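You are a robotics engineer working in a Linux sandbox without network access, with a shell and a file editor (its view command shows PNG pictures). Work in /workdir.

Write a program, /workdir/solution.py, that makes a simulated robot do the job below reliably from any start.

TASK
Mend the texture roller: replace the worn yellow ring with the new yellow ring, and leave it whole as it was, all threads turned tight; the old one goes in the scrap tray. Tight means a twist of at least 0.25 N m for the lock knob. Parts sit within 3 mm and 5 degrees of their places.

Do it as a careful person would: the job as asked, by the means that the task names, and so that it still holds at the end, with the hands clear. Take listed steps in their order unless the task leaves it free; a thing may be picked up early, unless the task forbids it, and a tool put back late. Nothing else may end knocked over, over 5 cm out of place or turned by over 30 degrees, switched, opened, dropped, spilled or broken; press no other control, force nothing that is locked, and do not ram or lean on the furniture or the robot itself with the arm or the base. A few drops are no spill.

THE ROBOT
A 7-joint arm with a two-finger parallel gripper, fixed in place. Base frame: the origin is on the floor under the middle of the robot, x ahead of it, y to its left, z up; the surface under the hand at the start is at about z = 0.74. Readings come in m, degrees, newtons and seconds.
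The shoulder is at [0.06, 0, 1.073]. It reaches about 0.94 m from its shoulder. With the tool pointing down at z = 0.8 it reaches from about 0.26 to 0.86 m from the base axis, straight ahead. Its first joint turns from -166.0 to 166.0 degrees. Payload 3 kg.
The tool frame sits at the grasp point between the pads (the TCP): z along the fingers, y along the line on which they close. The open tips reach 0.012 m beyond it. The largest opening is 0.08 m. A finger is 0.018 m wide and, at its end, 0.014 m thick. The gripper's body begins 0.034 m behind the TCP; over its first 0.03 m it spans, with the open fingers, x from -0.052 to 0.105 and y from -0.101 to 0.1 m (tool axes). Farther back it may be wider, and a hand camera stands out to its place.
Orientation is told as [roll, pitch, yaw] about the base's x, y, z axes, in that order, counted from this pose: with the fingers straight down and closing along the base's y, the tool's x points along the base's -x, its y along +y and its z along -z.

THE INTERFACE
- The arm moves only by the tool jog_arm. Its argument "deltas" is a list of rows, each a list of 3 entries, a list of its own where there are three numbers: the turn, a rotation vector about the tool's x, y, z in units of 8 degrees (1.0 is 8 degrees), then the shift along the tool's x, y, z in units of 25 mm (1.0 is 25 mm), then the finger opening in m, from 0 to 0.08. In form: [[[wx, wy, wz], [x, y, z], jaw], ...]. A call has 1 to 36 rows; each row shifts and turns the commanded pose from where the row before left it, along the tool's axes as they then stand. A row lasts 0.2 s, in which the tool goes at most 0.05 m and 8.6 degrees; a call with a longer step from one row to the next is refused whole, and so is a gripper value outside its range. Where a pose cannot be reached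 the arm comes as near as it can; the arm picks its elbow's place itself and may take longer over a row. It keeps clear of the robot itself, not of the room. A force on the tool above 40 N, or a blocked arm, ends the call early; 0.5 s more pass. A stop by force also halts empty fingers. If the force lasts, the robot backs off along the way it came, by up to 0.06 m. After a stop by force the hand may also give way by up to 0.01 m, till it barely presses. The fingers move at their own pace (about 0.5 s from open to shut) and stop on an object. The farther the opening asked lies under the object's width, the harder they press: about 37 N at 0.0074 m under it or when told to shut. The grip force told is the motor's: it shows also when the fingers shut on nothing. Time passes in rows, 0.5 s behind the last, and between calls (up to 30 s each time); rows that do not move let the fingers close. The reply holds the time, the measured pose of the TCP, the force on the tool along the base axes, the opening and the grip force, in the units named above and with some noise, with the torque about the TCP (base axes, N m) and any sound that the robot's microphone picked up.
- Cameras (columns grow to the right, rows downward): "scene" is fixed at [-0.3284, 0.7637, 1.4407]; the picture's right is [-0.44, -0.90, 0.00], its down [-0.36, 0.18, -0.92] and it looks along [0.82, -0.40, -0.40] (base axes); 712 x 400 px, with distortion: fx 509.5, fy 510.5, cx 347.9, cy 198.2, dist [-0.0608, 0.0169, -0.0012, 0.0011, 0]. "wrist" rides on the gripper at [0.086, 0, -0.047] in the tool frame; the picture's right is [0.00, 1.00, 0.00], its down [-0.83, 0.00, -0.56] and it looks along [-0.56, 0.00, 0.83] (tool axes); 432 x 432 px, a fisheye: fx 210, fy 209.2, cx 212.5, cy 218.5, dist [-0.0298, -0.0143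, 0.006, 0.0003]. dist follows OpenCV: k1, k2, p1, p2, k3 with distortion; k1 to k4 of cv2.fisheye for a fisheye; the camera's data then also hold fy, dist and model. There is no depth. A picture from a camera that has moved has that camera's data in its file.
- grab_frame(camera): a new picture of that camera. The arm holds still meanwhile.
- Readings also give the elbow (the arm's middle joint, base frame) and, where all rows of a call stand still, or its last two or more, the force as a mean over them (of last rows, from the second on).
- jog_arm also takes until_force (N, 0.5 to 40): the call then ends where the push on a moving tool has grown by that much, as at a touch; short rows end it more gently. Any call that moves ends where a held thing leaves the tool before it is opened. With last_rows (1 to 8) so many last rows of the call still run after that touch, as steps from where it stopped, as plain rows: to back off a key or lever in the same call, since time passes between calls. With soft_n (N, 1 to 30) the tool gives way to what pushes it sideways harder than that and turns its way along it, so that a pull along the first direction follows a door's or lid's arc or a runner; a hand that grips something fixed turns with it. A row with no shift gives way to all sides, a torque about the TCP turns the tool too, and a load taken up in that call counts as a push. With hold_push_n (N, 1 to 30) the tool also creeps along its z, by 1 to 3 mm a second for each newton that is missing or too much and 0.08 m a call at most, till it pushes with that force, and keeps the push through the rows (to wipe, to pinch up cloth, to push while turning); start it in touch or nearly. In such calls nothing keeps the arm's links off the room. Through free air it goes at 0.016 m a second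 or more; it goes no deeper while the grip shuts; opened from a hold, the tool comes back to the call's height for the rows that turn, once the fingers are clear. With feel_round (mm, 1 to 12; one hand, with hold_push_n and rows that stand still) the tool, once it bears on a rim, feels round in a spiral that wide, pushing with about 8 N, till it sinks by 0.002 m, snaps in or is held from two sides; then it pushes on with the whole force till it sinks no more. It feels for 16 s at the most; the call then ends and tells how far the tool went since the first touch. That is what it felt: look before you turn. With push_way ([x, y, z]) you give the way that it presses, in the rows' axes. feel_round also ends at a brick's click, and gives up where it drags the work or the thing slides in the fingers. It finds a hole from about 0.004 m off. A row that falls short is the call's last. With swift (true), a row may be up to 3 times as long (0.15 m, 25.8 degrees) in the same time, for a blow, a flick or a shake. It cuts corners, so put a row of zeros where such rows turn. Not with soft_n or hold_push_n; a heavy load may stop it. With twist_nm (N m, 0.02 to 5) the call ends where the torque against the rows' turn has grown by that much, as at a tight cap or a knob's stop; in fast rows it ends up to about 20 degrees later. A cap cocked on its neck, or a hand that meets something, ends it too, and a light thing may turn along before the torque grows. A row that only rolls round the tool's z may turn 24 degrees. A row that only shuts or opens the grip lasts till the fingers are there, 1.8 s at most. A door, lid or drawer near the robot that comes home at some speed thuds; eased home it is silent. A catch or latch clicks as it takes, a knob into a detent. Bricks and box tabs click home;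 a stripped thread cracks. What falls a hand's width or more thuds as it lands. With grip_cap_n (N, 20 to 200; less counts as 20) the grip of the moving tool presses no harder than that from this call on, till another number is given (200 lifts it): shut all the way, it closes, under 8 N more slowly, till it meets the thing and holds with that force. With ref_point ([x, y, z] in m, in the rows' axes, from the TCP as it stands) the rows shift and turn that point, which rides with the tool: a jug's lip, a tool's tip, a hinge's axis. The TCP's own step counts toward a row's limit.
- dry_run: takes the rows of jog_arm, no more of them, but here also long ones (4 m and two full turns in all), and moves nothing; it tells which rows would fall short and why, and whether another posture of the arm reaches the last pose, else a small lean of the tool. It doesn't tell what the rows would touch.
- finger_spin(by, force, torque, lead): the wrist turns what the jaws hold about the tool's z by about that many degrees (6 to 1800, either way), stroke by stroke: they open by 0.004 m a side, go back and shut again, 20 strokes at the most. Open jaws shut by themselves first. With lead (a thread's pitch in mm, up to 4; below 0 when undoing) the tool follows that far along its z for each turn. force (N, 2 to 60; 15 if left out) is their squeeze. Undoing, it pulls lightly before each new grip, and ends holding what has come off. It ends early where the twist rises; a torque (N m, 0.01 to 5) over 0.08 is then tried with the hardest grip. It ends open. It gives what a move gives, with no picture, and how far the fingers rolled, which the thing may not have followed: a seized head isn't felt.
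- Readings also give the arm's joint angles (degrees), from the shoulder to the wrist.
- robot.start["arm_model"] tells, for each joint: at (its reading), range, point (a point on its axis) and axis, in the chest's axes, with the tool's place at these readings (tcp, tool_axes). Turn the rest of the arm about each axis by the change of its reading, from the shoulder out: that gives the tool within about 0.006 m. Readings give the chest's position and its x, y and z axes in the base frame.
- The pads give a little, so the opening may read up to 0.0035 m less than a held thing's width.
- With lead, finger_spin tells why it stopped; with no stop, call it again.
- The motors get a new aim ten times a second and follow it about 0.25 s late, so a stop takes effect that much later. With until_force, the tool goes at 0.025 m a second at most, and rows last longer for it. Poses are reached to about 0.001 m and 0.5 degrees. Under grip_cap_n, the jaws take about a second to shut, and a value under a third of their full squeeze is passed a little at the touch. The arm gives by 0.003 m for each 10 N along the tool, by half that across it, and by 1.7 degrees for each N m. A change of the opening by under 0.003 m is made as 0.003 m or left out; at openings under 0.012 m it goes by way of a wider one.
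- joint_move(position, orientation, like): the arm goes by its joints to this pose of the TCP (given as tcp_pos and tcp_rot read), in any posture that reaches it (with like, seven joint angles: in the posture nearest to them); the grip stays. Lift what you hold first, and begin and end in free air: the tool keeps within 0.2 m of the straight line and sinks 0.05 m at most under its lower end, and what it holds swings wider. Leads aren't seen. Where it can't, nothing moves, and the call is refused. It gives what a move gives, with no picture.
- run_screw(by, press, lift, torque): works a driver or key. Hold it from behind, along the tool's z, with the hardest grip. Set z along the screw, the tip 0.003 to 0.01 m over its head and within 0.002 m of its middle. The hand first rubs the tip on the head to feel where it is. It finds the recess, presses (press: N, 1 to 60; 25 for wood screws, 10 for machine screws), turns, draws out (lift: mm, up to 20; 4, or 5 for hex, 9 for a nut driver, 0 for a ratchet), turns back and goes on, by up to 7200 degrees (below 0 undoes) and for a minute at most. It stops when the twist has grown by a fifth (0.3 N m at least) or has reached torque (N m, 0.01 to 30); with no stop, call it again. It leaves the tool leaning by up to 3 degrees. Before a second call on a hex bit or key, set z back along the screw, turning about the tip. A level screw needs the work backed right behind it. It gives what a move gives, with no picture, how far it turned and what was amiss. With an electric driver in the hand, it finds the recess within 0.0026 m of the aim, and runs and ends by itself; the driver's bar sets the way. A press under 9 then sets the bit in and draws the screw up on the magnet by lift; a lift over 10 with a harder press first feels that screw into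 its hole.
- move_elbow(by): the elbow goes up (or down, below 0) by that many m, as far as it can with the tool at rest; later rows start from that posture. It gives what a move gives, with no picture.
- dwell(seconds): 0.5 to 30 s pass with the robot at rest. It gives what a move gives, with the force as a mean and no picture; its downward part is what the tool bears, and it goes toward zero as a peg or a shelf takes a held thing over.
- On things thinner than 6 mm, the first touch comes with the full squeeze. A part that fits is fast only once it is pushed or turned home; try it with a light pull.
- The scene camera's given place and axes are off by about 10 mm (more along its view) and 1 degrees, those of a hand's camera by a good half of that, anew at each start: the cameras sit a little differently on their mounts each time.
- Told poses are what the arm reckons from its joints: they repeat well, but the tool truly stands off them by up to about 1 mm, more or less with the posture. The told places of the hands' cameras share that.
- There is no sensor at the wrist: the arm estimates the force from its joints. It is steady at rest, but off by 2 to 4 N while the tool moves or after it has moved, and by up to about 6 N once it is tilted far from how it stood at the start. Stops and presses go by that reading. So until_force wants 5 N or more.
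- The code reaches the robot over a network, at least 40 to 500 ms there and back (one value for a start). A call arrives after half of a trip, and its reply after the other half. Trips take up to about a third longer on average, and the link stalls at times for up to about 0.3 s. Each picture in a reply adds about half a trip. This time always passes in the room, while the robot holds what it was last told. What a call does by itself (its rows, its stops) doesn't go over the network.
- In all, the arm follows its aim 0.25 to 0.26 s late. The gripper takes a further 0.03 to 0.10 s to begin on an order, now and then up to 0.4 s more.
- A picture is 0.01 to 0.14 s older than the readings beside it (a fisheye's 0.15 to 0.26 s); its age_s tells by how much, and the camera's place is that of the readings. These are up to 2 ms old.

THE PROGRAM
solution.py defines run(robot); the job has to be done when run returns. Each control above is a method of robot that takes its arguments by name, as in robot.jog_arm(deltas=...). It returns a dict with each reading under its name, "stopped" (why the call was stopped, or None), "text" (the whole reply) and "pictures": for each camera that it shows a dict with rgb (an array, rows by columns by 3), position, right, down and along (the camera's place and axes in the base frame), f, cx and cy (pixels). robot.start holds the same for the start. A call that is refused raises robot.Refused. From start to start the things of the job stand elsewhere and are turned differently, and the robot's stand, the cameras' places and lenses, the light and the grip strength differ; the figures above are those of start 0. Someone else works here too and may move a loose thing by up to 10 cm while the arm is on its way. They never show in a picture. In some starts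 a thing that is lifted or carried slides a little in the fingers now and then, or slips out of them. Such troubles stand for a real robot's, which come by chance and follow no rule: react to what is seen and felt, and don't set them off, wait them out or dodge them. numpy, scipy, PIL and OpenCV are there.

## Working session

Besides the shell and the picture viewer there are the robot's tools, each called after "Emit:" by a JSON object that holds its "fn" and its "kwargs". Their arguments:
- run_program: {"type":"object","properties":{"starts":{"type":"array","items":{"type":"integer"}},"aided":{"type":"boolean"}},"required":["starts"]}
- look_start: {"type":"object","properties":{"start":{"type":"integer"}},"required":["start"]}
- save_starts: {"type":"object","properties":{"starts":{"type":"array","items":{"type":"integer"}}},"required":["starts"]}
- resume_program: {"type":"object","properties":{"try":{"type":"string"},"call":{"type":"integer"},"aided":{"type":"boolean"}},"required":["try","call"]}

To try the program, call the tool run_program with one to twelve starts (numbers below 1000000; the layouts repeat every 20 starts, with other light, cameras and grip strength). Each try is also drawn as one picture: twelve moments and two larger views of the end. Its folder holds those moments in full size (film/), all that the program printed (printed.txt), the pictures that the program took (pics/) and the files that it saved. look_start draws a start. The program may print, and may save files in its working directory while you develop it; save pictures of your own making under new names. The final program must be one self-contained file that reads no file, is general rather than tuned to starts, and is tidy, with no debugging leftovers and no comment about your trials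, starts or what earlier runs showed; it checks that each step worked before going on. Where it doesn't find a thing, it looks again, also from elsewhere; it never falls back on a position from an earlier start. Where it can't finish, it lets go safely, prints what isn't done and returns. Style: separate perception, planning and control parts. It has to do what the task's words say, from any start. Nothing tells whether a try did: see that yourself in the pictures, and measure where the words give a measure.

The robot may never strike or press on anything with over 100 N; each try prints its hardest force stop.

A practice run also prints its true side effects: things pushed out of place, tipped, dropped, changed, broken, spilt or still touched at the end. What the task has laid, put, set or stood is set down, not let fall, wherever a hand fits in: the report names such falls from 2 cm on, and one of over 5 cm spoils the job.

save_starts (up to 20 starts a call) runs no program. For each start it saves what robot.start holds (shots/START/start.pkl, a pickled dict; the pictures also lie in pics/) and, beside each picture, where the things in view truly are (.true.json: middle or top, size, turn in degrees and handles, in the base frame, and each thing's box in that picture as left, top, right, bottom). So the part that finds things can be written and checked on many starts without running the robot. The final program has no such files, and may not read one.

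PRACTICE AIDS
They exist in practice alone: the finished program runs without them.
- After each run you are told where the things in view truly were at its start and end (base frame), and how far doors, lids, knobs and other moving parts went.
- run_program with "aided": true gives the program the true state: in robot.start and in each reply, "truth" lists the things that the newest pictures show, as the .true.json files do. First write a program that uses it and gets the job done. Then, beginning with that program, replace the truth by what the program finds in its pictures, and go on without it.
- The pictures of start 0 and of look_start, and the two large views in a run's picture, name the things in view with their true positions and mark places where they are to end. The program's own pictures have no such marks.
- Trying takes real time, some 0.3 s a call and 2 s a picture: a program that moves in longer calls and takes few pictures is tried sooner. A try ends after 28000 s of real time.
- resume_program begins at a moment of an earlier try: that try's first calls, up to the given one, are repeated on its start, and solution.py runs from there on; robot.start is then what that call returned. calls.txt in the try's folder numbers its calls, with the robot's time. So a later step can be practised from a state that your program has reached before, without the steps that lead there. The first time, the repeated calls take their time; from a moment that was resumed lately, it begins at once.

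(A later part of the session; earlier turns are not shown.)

View /workdir/runs/060_start624/film.png

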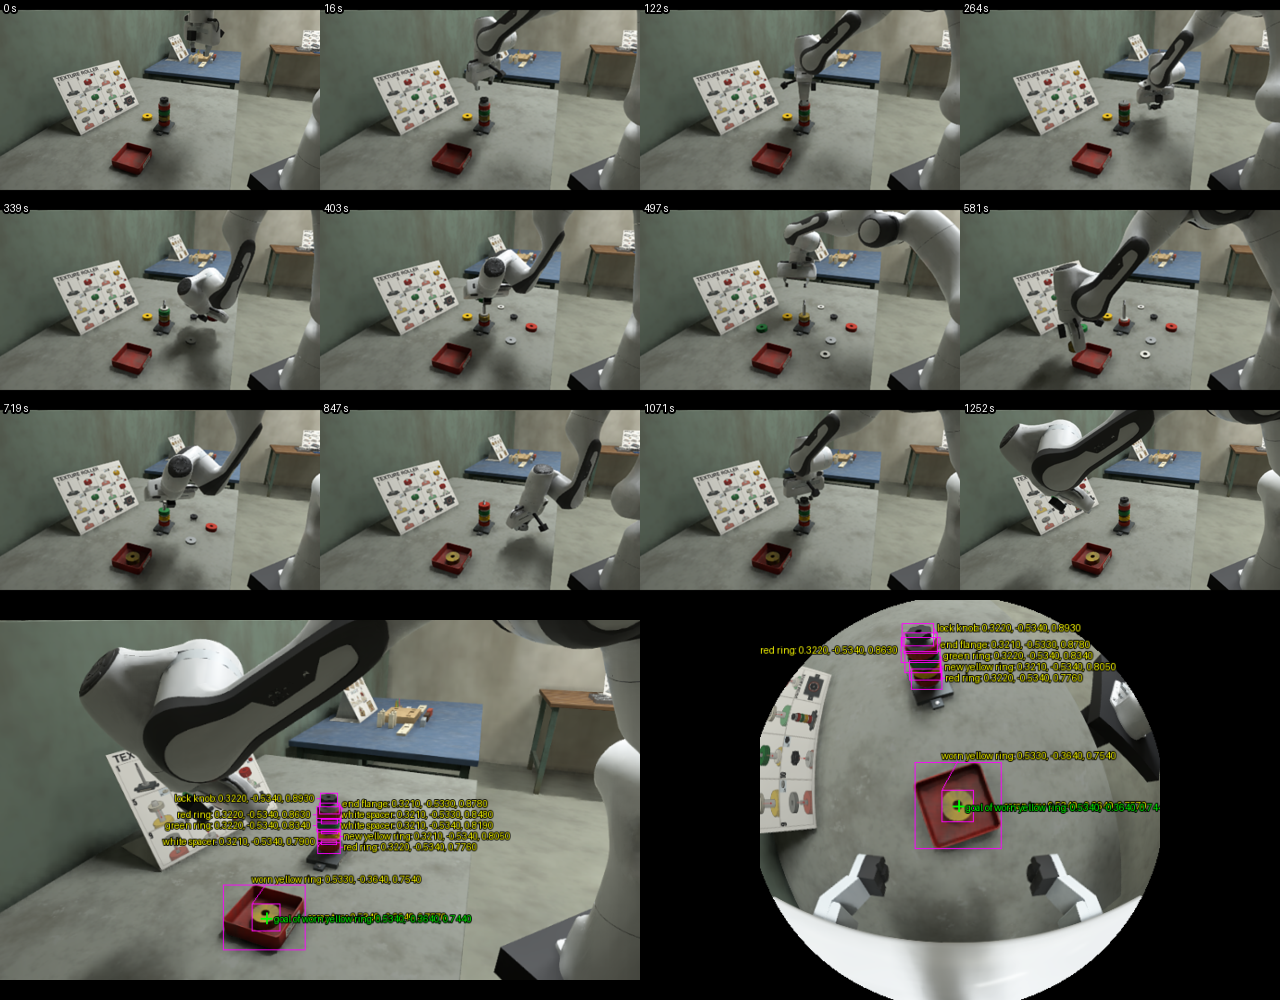

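```bash
cd /workdir; sed -n 1875,2099p solution.py
```

```text
        self.shift(part)
        return False


class Job(Skills):
    """Takes, over and over, the step that the state of the bench calls for."""

    def __init__(self, robot):
        super().__init__(robot)
        self.scrapped = self.tight = self.inspected = False

    def take_off(self):
        """Take the top part off the spindle and lay it on the table."""
        arm, bench, part = self.arm, self.bench, self.bench.stack[-1]
        pose = bench.seat(part.kind, len(bench.stack) - 1)
        goal = need(self.tactics.grip(arm.joints, part, pose, LEAN),
                    f'the {part.name} is out of reach')
        self.travel(goal)
        view = arm.picture()
        bench.refresh(view)
        shift = find_stud(view, bench.axis) - bench.axis
        self.check_way_down(goal.p + shift, goal, part)
        arm.slide(at_height(goal.p + shift, max(goal.p[2] + 0.01, TABLE + STUD_TOP + 0.005)))
        self.grasp(part, Pose(pose.centre + shift, UP), goal.p + shift, goal)
        self.lay()

    def spin_knob(self, height, turns, torque):
        """Centre the fingers round the knob and spin it; return why that stopped early, or ''.

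        A wrist that is near the end of its range first turns back, with the fingers open.
        """
        arm, bench, knob = self.arm, self.bench, self.bench.wanted[-1]
        p = bench.axis + (SEATS[-2] + height) * UP
        if apart(arm.p, p) > 0.006 or arm.axes[2, 2] > -0.99:
            goal = self.tactics.grip(arm.joints, knob, bench.seat(KNOB, len(BUILD) - 1), 0.0)
            self.travel(need(goal, 'the lock knob is out of reach'))
        arm.set_jaw(opening_for(KNOB, 0.02))
        upright = hand_axes(hand_heading(arm.axes) + max(100 - arm.room_to_roll, 0), 0.0)
        if arm.jog([(p, upright)], 0.004, until_force=8):
            raise Trouble('the hand met something at the lock knob')
        arm.settle(p, upright)
        stopped = arm.spin(turns, torque)
        if arm.width < 1.5 * KNOB.radius:
            self.lose(knob)
            raise Trouble('the lock knob is not on its stud')
        return stopped

    def unscrew(self):
        """Spin the knob off its stud and lay it on the table."""
        arm, knob, self.tight = self.arm, self.bench.wanted[-1], False
        if not any('come off' in self.spin_knob(min(0.015 + 0.003 * count, 0.022), -2.5, 1.0)
                   for count in range(6)):
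            raise Trouble('the lock knob does not come off')
        if not self.close_on(knob, Pose(arm.p + 0.005 * arm.axes[:, 2], UP)):
            self.lose(knob)
            raise Trouble('the lock knob is not in the fingers')
        self.lay()

    def scrap(self):
        """Set the worn ring down in the tray."""
        arm, bench, part = self.arm, self.bench, self.bench.worn
        in_tray = bench.tray.holds(part.pose)
        if in_tray and (part.tries or self.tactics.any_grip(arm.joints, part) is None):
            self.scrapped = True
        elif self.fetch(part):
            for _ in range(3):
                tray = bench.tray
                _, goal = self.bring([tray.centre + TRAY_FLOOR * UP], 0.06, 0.085)
                found = find_tray([self.look_at_hold()], tray.centre, 0.13)
                if found is None:
                    self.lay()
                    bench.tray = None
                    return
                bench.tray = found
                if apart(found.centre, tray.centre) < 0.012:
                    self.set_down(found.centre + TRAY_FLOOR * UP, goal)
                    self.scrapped = True
                    return

    def line_up(self, height):
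        """Hold the part just over the stud; return the TCP's place with the part at a height."""
        arm, bench = self.arm, self.bench
        _, goal = self.bring([bench.axis + height * UP], 0.08, STUD_TOP + 0.025 - height)
        view = self.look_at_hold()
        if self.hold.pose(*view.tool).tilt > 5:
            raise Trouble(f'the {self.hold.part.name} sits askew in the fingers')
        p = self.hold.resting(find_stud(view, bench.axis) + height * UP, goal.axes)
        over = p + (STUD_TOP + 0.007 - height) * UP
        arm.slide(at_height(over, max(over[2] + 0.008, arm.aim[0][2])), over)
        arm.settle(over, goal.axes)
        return p

    def put_on(self):
        """Thread the next part on the spindle, down to its seat."""
        arm, bench, index = self.arm, self.bench, len(self.bench.stack)
        part = bench.wanted[index]
        if not self.fetch(part):
            return
        p = self.line_up(SEATS[index])
        touched = arm.feel(at_height(arm.aim[0], p[2] - 0.01), 0.002)
        for above, width in ((0.004, 4), (0.007, 5), (0.007, 7)):
            if arm.p[2] > p[2] + above:
                arm.feel_round(width)
        if not touched or abs(arm.p[2] - p[2]) > 0.007:
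            raise Trouble(f'the {part.name} did not go down to its seat')
        self.let_go()
        bench.stack.append(part)

    def start_knob(self):
        """Set the knob on the stud, and press it there while its thread catches."""
        arm, knob = self.arm, self.bench.wanted[-1]
        if not self.fetch(knob):
            return
        p = self.line_up(STUD_TOP)
        touched = arm.feel(at_height(arm.aim[0], p[2] - 0.009), 0.001)
        sank = touched and arm.p[2] > p[2] - 0.002 and arm.feel_round(5)
        if not -0.007 < arm.p[2] - p[2] < (0.001 if sank else -0.002):
            raise Trouble('the lock knob did not meet its thread')
        arm.roll_pressed()
        if not arm.is_held_down():
            raise Trouble('the lock knob did not catch its thread')
        self.let_go()
        self.bench.stack.append(knob)

    def tighten(self):
        """Spin the knob down, and try once more that it is tight."""
        for _ in range(4):
            if self.spin_knob(0.019, 2.5, 2 * TIGHT_NM):
                break
        self.tight = any('torque asked for' in self.spin_knob(0.017, 0.25, margin * TIGHT_NM)
                         for margin in (2, 1.6, 1.3))
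        if not self.tight:
            self.unscrew()
            raise Trouble('the lock knob did not get tight')

    def inspect(self):
        """Look at the finished roller and into the tray."""
        bench = self.bench
        views = [self.look_at_roller(bench.axis, *stand) for stand in SURVEY[:3]]
        if not any(roller_match(view, bench.axis[None, None]) > 0.3 for view in views):
            raise Trouble('the rings do not show in their order')
        if not bench.knob_is_home(views):
            self.unscrew()
            raise Trouble('the lock knob was not all the way down')
        for view in self.looks_down([bench.tray.centre], 0.3):
            bench.tray = find_tray([view], bench.tray.centre, 0.13)
            self.scrapped = (bench.tray is not None
                             and bench.find_flat(view, bench.worn, bench.tray.centre, 0.05))
        if not self.scrapped:
            self.lose(bench.worn)
            raise Trouble('the worn yellow ring is not seen in the scrap tray')
        self.inspected = True

    def next_step(self):
        """A word on the step that comes next, and the step; None when the job is done."""
        bench = self.bench
        if bench is None:
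            return 'look at the bench', self.survey
        if self.hold is not None:
            return f'lay the {self.hold.part.name} down', self.lay
        if bench.tray is None:
            return 'look for the scrap tray', self.search_tray
        for part in bench.loose:
            if part.pose is None:
                return f'look for the {part.name}', partial(self.search, part)
        for part in bench.loose:
            if not bench.lies_well(part) and not (part is bench.worn and self.scrapped):
                return f'lay the {part.name} straight', partial(self.shift, part)
        if bench.stack != bench.wanted[:len(bench.stack)]:
            top = bench.stack[-1]
            return f'take off the {top.name}', self.unscrew if top.kind == KNOB else self.take_off
        if not self.scrapped:
            return 'put the worn yellow ring in the scrap tray', self.scrap
        if bench.stack != bench.wanted:
            part = bench.wanted[len(bench.stack)]
            return f'put on the {part.name}', self.start_knob if part.kind == KNOB else self.put_on
        if not self.tight:
            return 'turn the lock knob tight', self.tighten
        if not self.inspected:
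            return 'look the work over', self.inspect
        return None

    def work(self):
        """Take the steps, each a few times at most; return the one that is left, or None."""
        failures = Counter()
        for _ in range(150):
            word, step = self.next_step() or (None, None)
            if word is None or failures[word] > 4:
                break
            print(word)
            self.goal = None
            try:
                step()
            except Dropped:
                print(f'  the {self.hold.part.name} has slipped out of the fingers')
                self.lose(self.hold.part)
                self.hold = None
            except Trouble as trouble:
                print(f'  trouble: {trouble}')
                failures[word] += 1
                if self.goal is not None:
                    self.planner.shunned.append(self.goal.joints)
        return word

    def leave(self):
        """Set down what is still held, and lift the hand clear."""
        arm = self.arm
        if self.hold is not None:
            with suppress(Trouble):
                arm.feel(at_height(arm.aim[0], TABLE), 0.004)
            with suppress(Trouble):
                self.let_go()
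        with suppress(Trouble):
            self.rise()
            arm.lift(arm.p[2] + 0.05)


def run(robot):
    """Do the job; whatever comes of it, end with the hand empty and clear."""
    job = Job(robot)
    try:
        left = job.work()
    finally:
        job.leave()
    print('done' if left is None else f'not done: {left}, and the steps after that')
```

```bash
cd /workdir; sed -n 1835,1877p solution.py; ls runs/060_start627/pics | grep png | tr '\n' ' '; echo; ls runs/060_start625/pics | grep png | tr '\n' ' '; echo; grep -c . runs/060_start627/calls.txt; ls runs/060_start627/film
```

```text
        bench.refresh(self.look_at_hold())
        if any(thing.distance(spot) < part.kind.radius + 0.02 for thing in bench.obstacles()):
            raise Trouble(f'the spot for the {part.name} is taken')
        self.set_down(spot, goal)

    def drag(self, part):
        """Set a fingertip on a loose part and slide it to where it may be gripped."""
        arm = self.arm
        try:
            goal = need(self.tactics.press(arm.joints, part), f'the {part.name} is out of reach')
            self.travel(goal, goal.p + LOOK * UP)
            self.check_way_down(goal.p, goal, part)
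            if arm.feel(goal.p - 0.006 * UP, 0.003):
                arm.slide_pressed(need(self.tactics.way_out(part, arm.joints),
                                       f'there is no room to slide the {part.name}'))
            arm.lift(arm.p[2] + 0.04)
        finally:
            self.lose(part)

    def shift(self, part):
        """Take a loose part in any way and lay it where it is easy to take."""
        goal = self.tactics.any_grip(self.arm.joints, part)
        if goal is None or part.tries > 1:
            self.drag(part)
            raise Trouble(f'the fingers could not get round the {part.name}')
        if self.take(part, goal):
            self.lay()

    def fetch(self, part):
        """Take a loose part as its place needs it, or else lay it where that can be done.

        Returns whether the part is now in the hand.
        """
        goal = self.tactics.grip(self.arm.joints, part, part.pose, self.lean_for(part))
        if goal is not None and goal.cost > 2:
            other = self.tactics.any_grip(self.arm.joints, part)
            if other is not None and other.cost < goal.cost - 1.5:
                goal = None
        if goal is not None and part.tries < 2:
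            return self.take(part, goal)
        self.shift(part)
        return False

000_scene.png 000_wrist.png 004_wrist.png 008_wrist.png 012_wrist.png 016_wrist.png 020_wrist.png 024_wrist.png 027_wrist.png 045_wrist.png 053_wrist.png 063_wrist.png 070_wrist.png 079_wrist.png 086_wrist.png 094_wrist.png 102_wrist.png 111_wrist.png 119_wrist.png 128_wrist.png 135_wrist.png 144_wrist.png 152_wrist.png 156_wrist.png 166_wrist.png 174_wrist.png 181_wrist.png 190_wrist.png 195_wrist.png 204_wrist.png 211_wrist.png 222_wrist.png 228_wrist.png 237_wrist.png 245_wrist.png 252_wrist.png 258_wrist.png 267_wrist.png 275_wrist.png 302_wrist.png 305_wrist.png 308_wrist.png 311_wrist.png 
000_scene.png 000_wrist.png 005_wrist.png 009_wrist.png 013_wrist.png 017_wrist.png 023_wrist.png 029_wrist.png 033_wrist.png 053_wrist.png 061_wrist.png 070_wrist.png 078_wrist.png 088_wrist.png 096_wrist.png 104_wrist.png 112_wrist.png 121_wrist.png 128_wrist.png 138_wrist.png 146_wrist.png 155_wrist.png 163_wrist.png 172_wrist.png 182_wrist.png 193_wrist.png 200_wrist.png 207_wrist.png 216_wrist.png 224_wrist.png 235_wrist.png 241_wrist.png 252_wrist.png 258_wrist.png 268_wrist.png 274_wrist.png 282_wrist.png 289_wrist.png 297_wrist.png 301_wrist.png 305_wrist.png 309_wrist.png 313_wrist.png 318_wrist.png 323_wrist.png 355_wrist.png 358_wrist.png 361_wrist.png 364_wrist.png 
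279
00_0s.png
01_16s.png
02_32s.png
03_200s.png
04_284s.png
05_335s.png
06_420s.png
07_492s.png
08_590s.png
09_693s.png
10_856s.png
11_1006s.png
```

View /workdir/runs/060_start627/film.png

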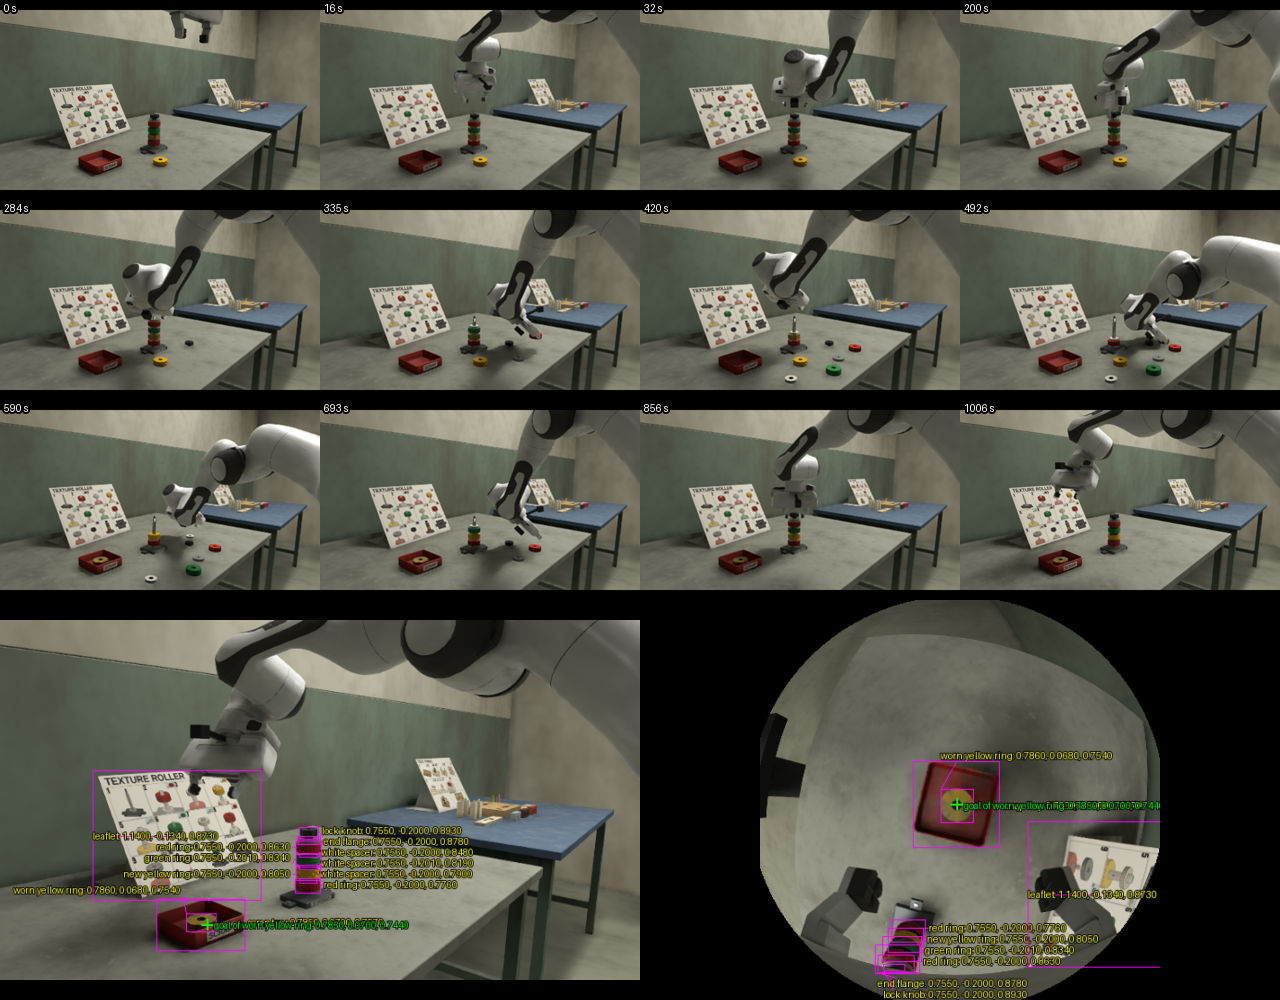

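View /workdir/runs/060_start625/film.png

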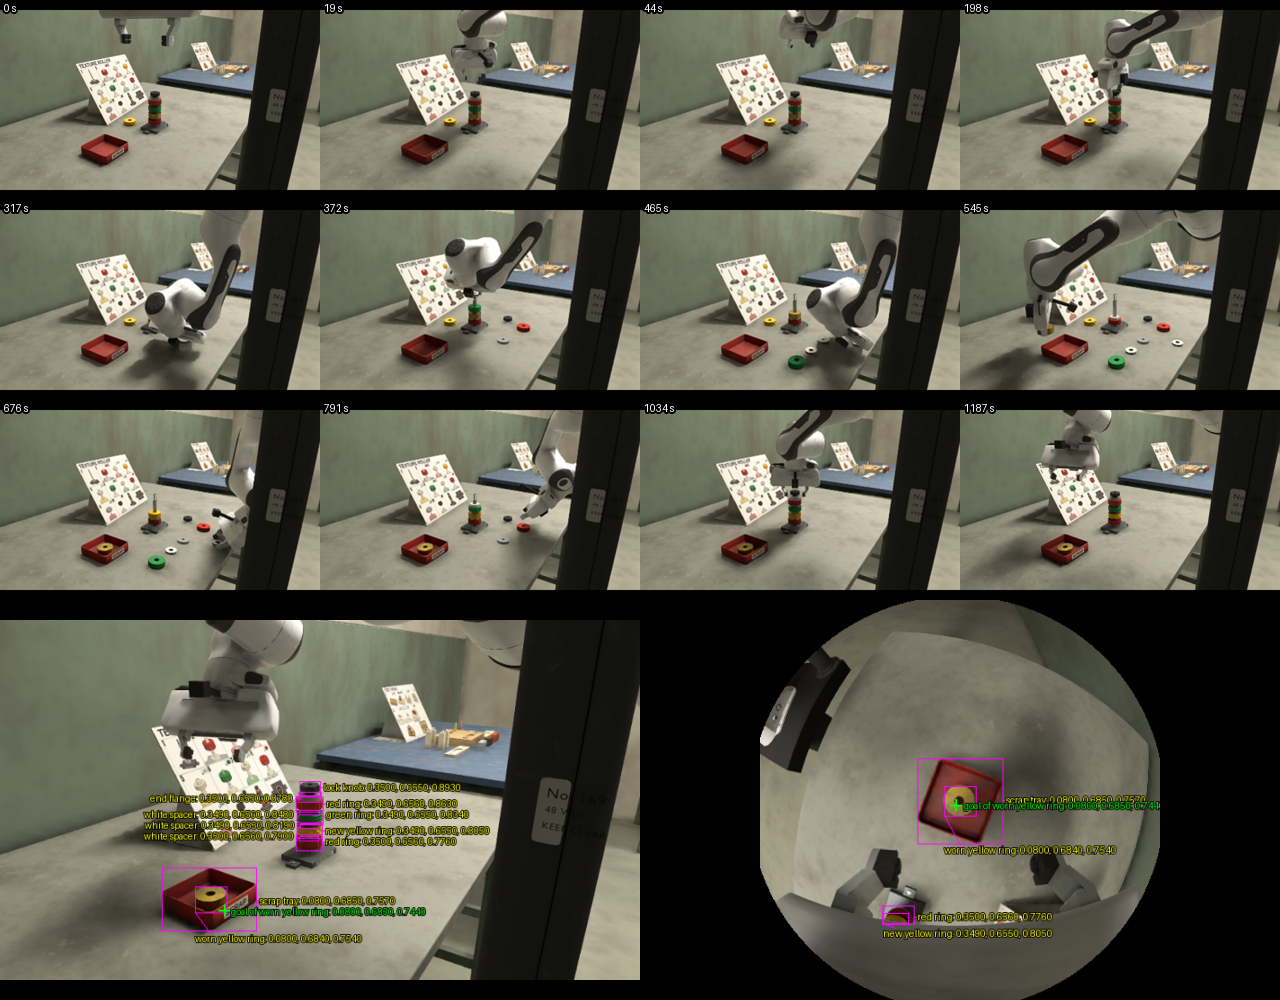

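```bash
cd /workdir; python3 - <<'E'
from PIL import Image, ImageDraw
def sheet(run,ids,out):
    W=432;cols=4
    im=Image.new('RGB',(W*cols,W*((len(ids)+cols-1)//cols)))
    for k,i in enumerate(ids):
        p=Image.open(f'runs/{run}/pics/{i:03d}_wrist.png').convert('RGB')
        ImageDraw.Draw(p).text((4,4),str(i),fill='white')
        im.paste(p,(W*(k%cols),W*(k//cols)))
    im.save(out)
sheet('060_start625',[282,289,297,301,305,309,313,318],'dev/v625.png')
sheet('060_start627',[135,144,152,156],'dev/v627.png')
E
```

```text
(no output)
```

View /workdir/dev/v625.png

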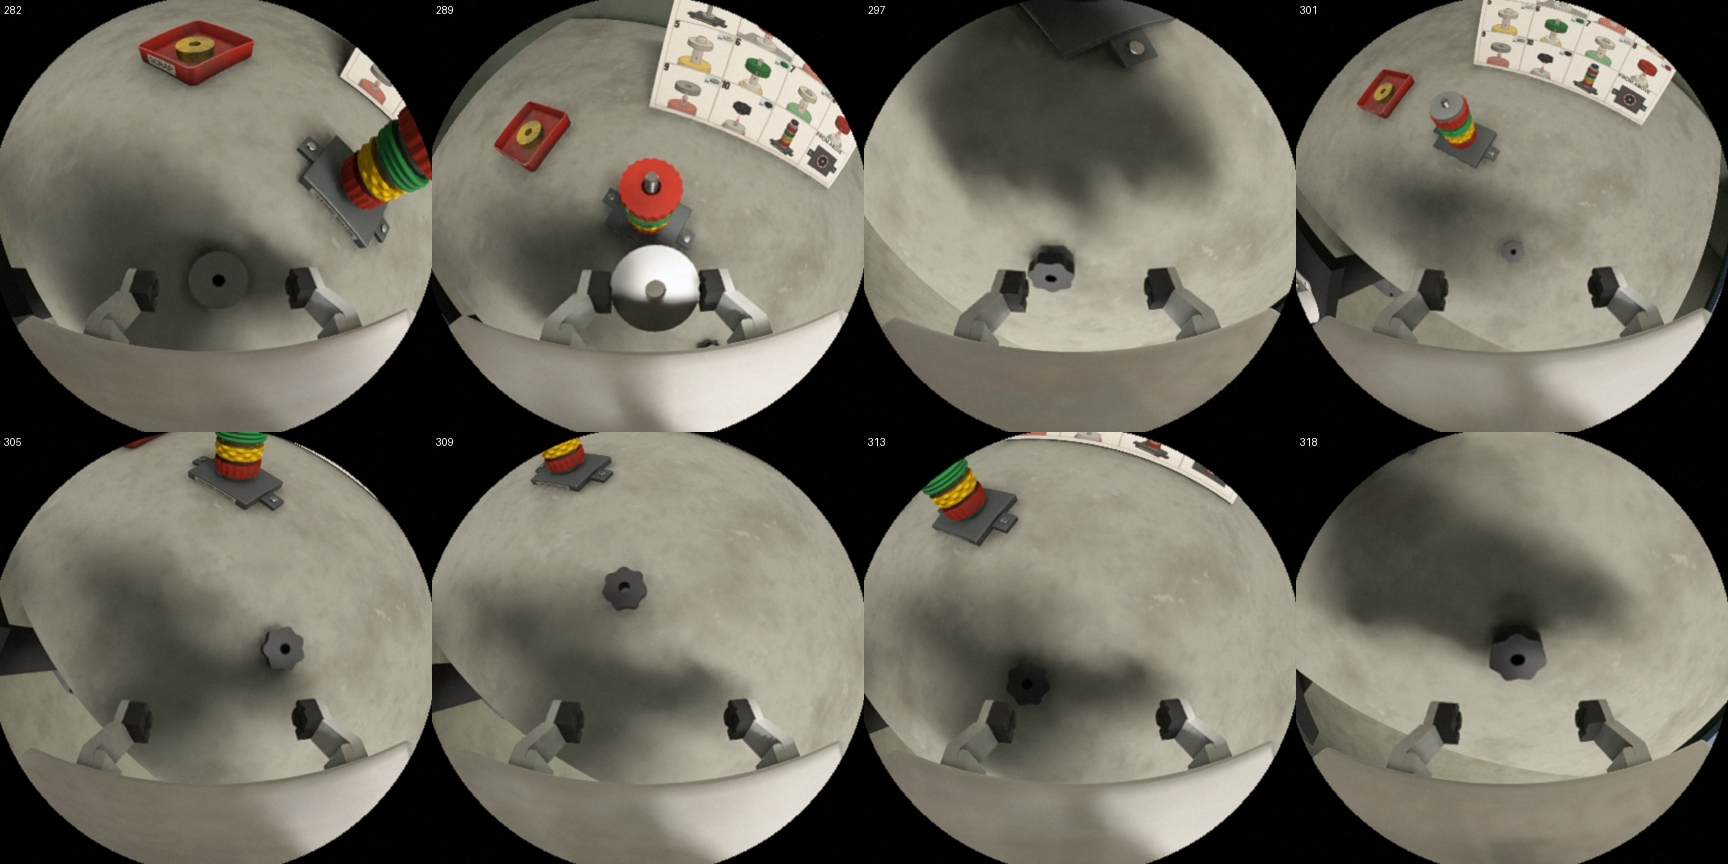

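View /workdir/dev/v627.png

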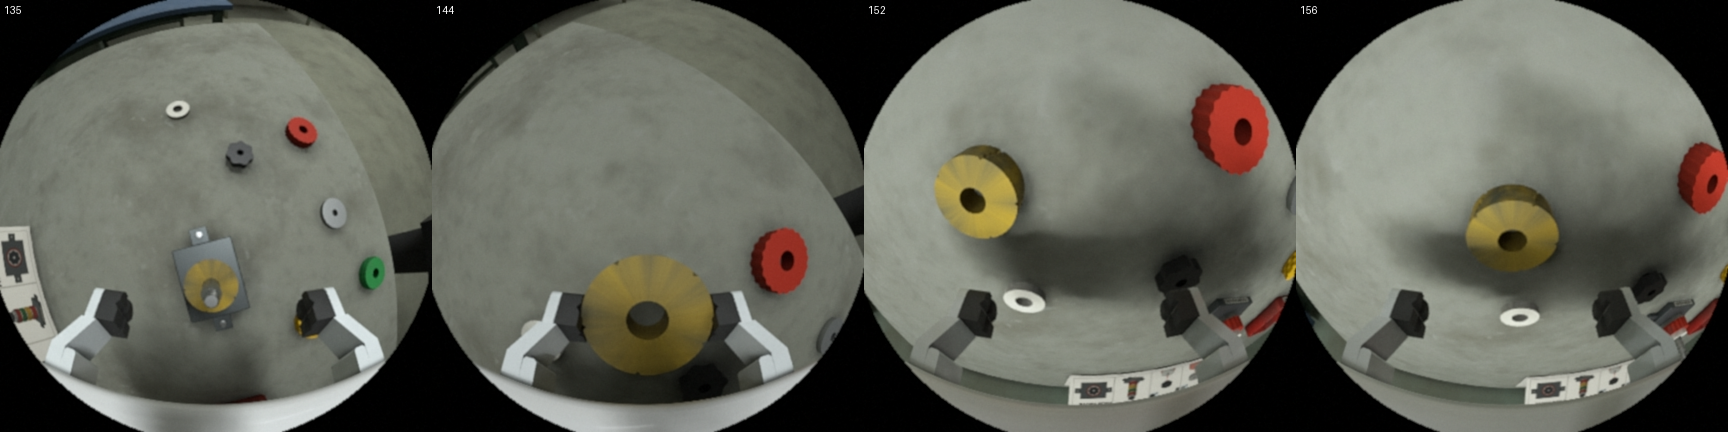

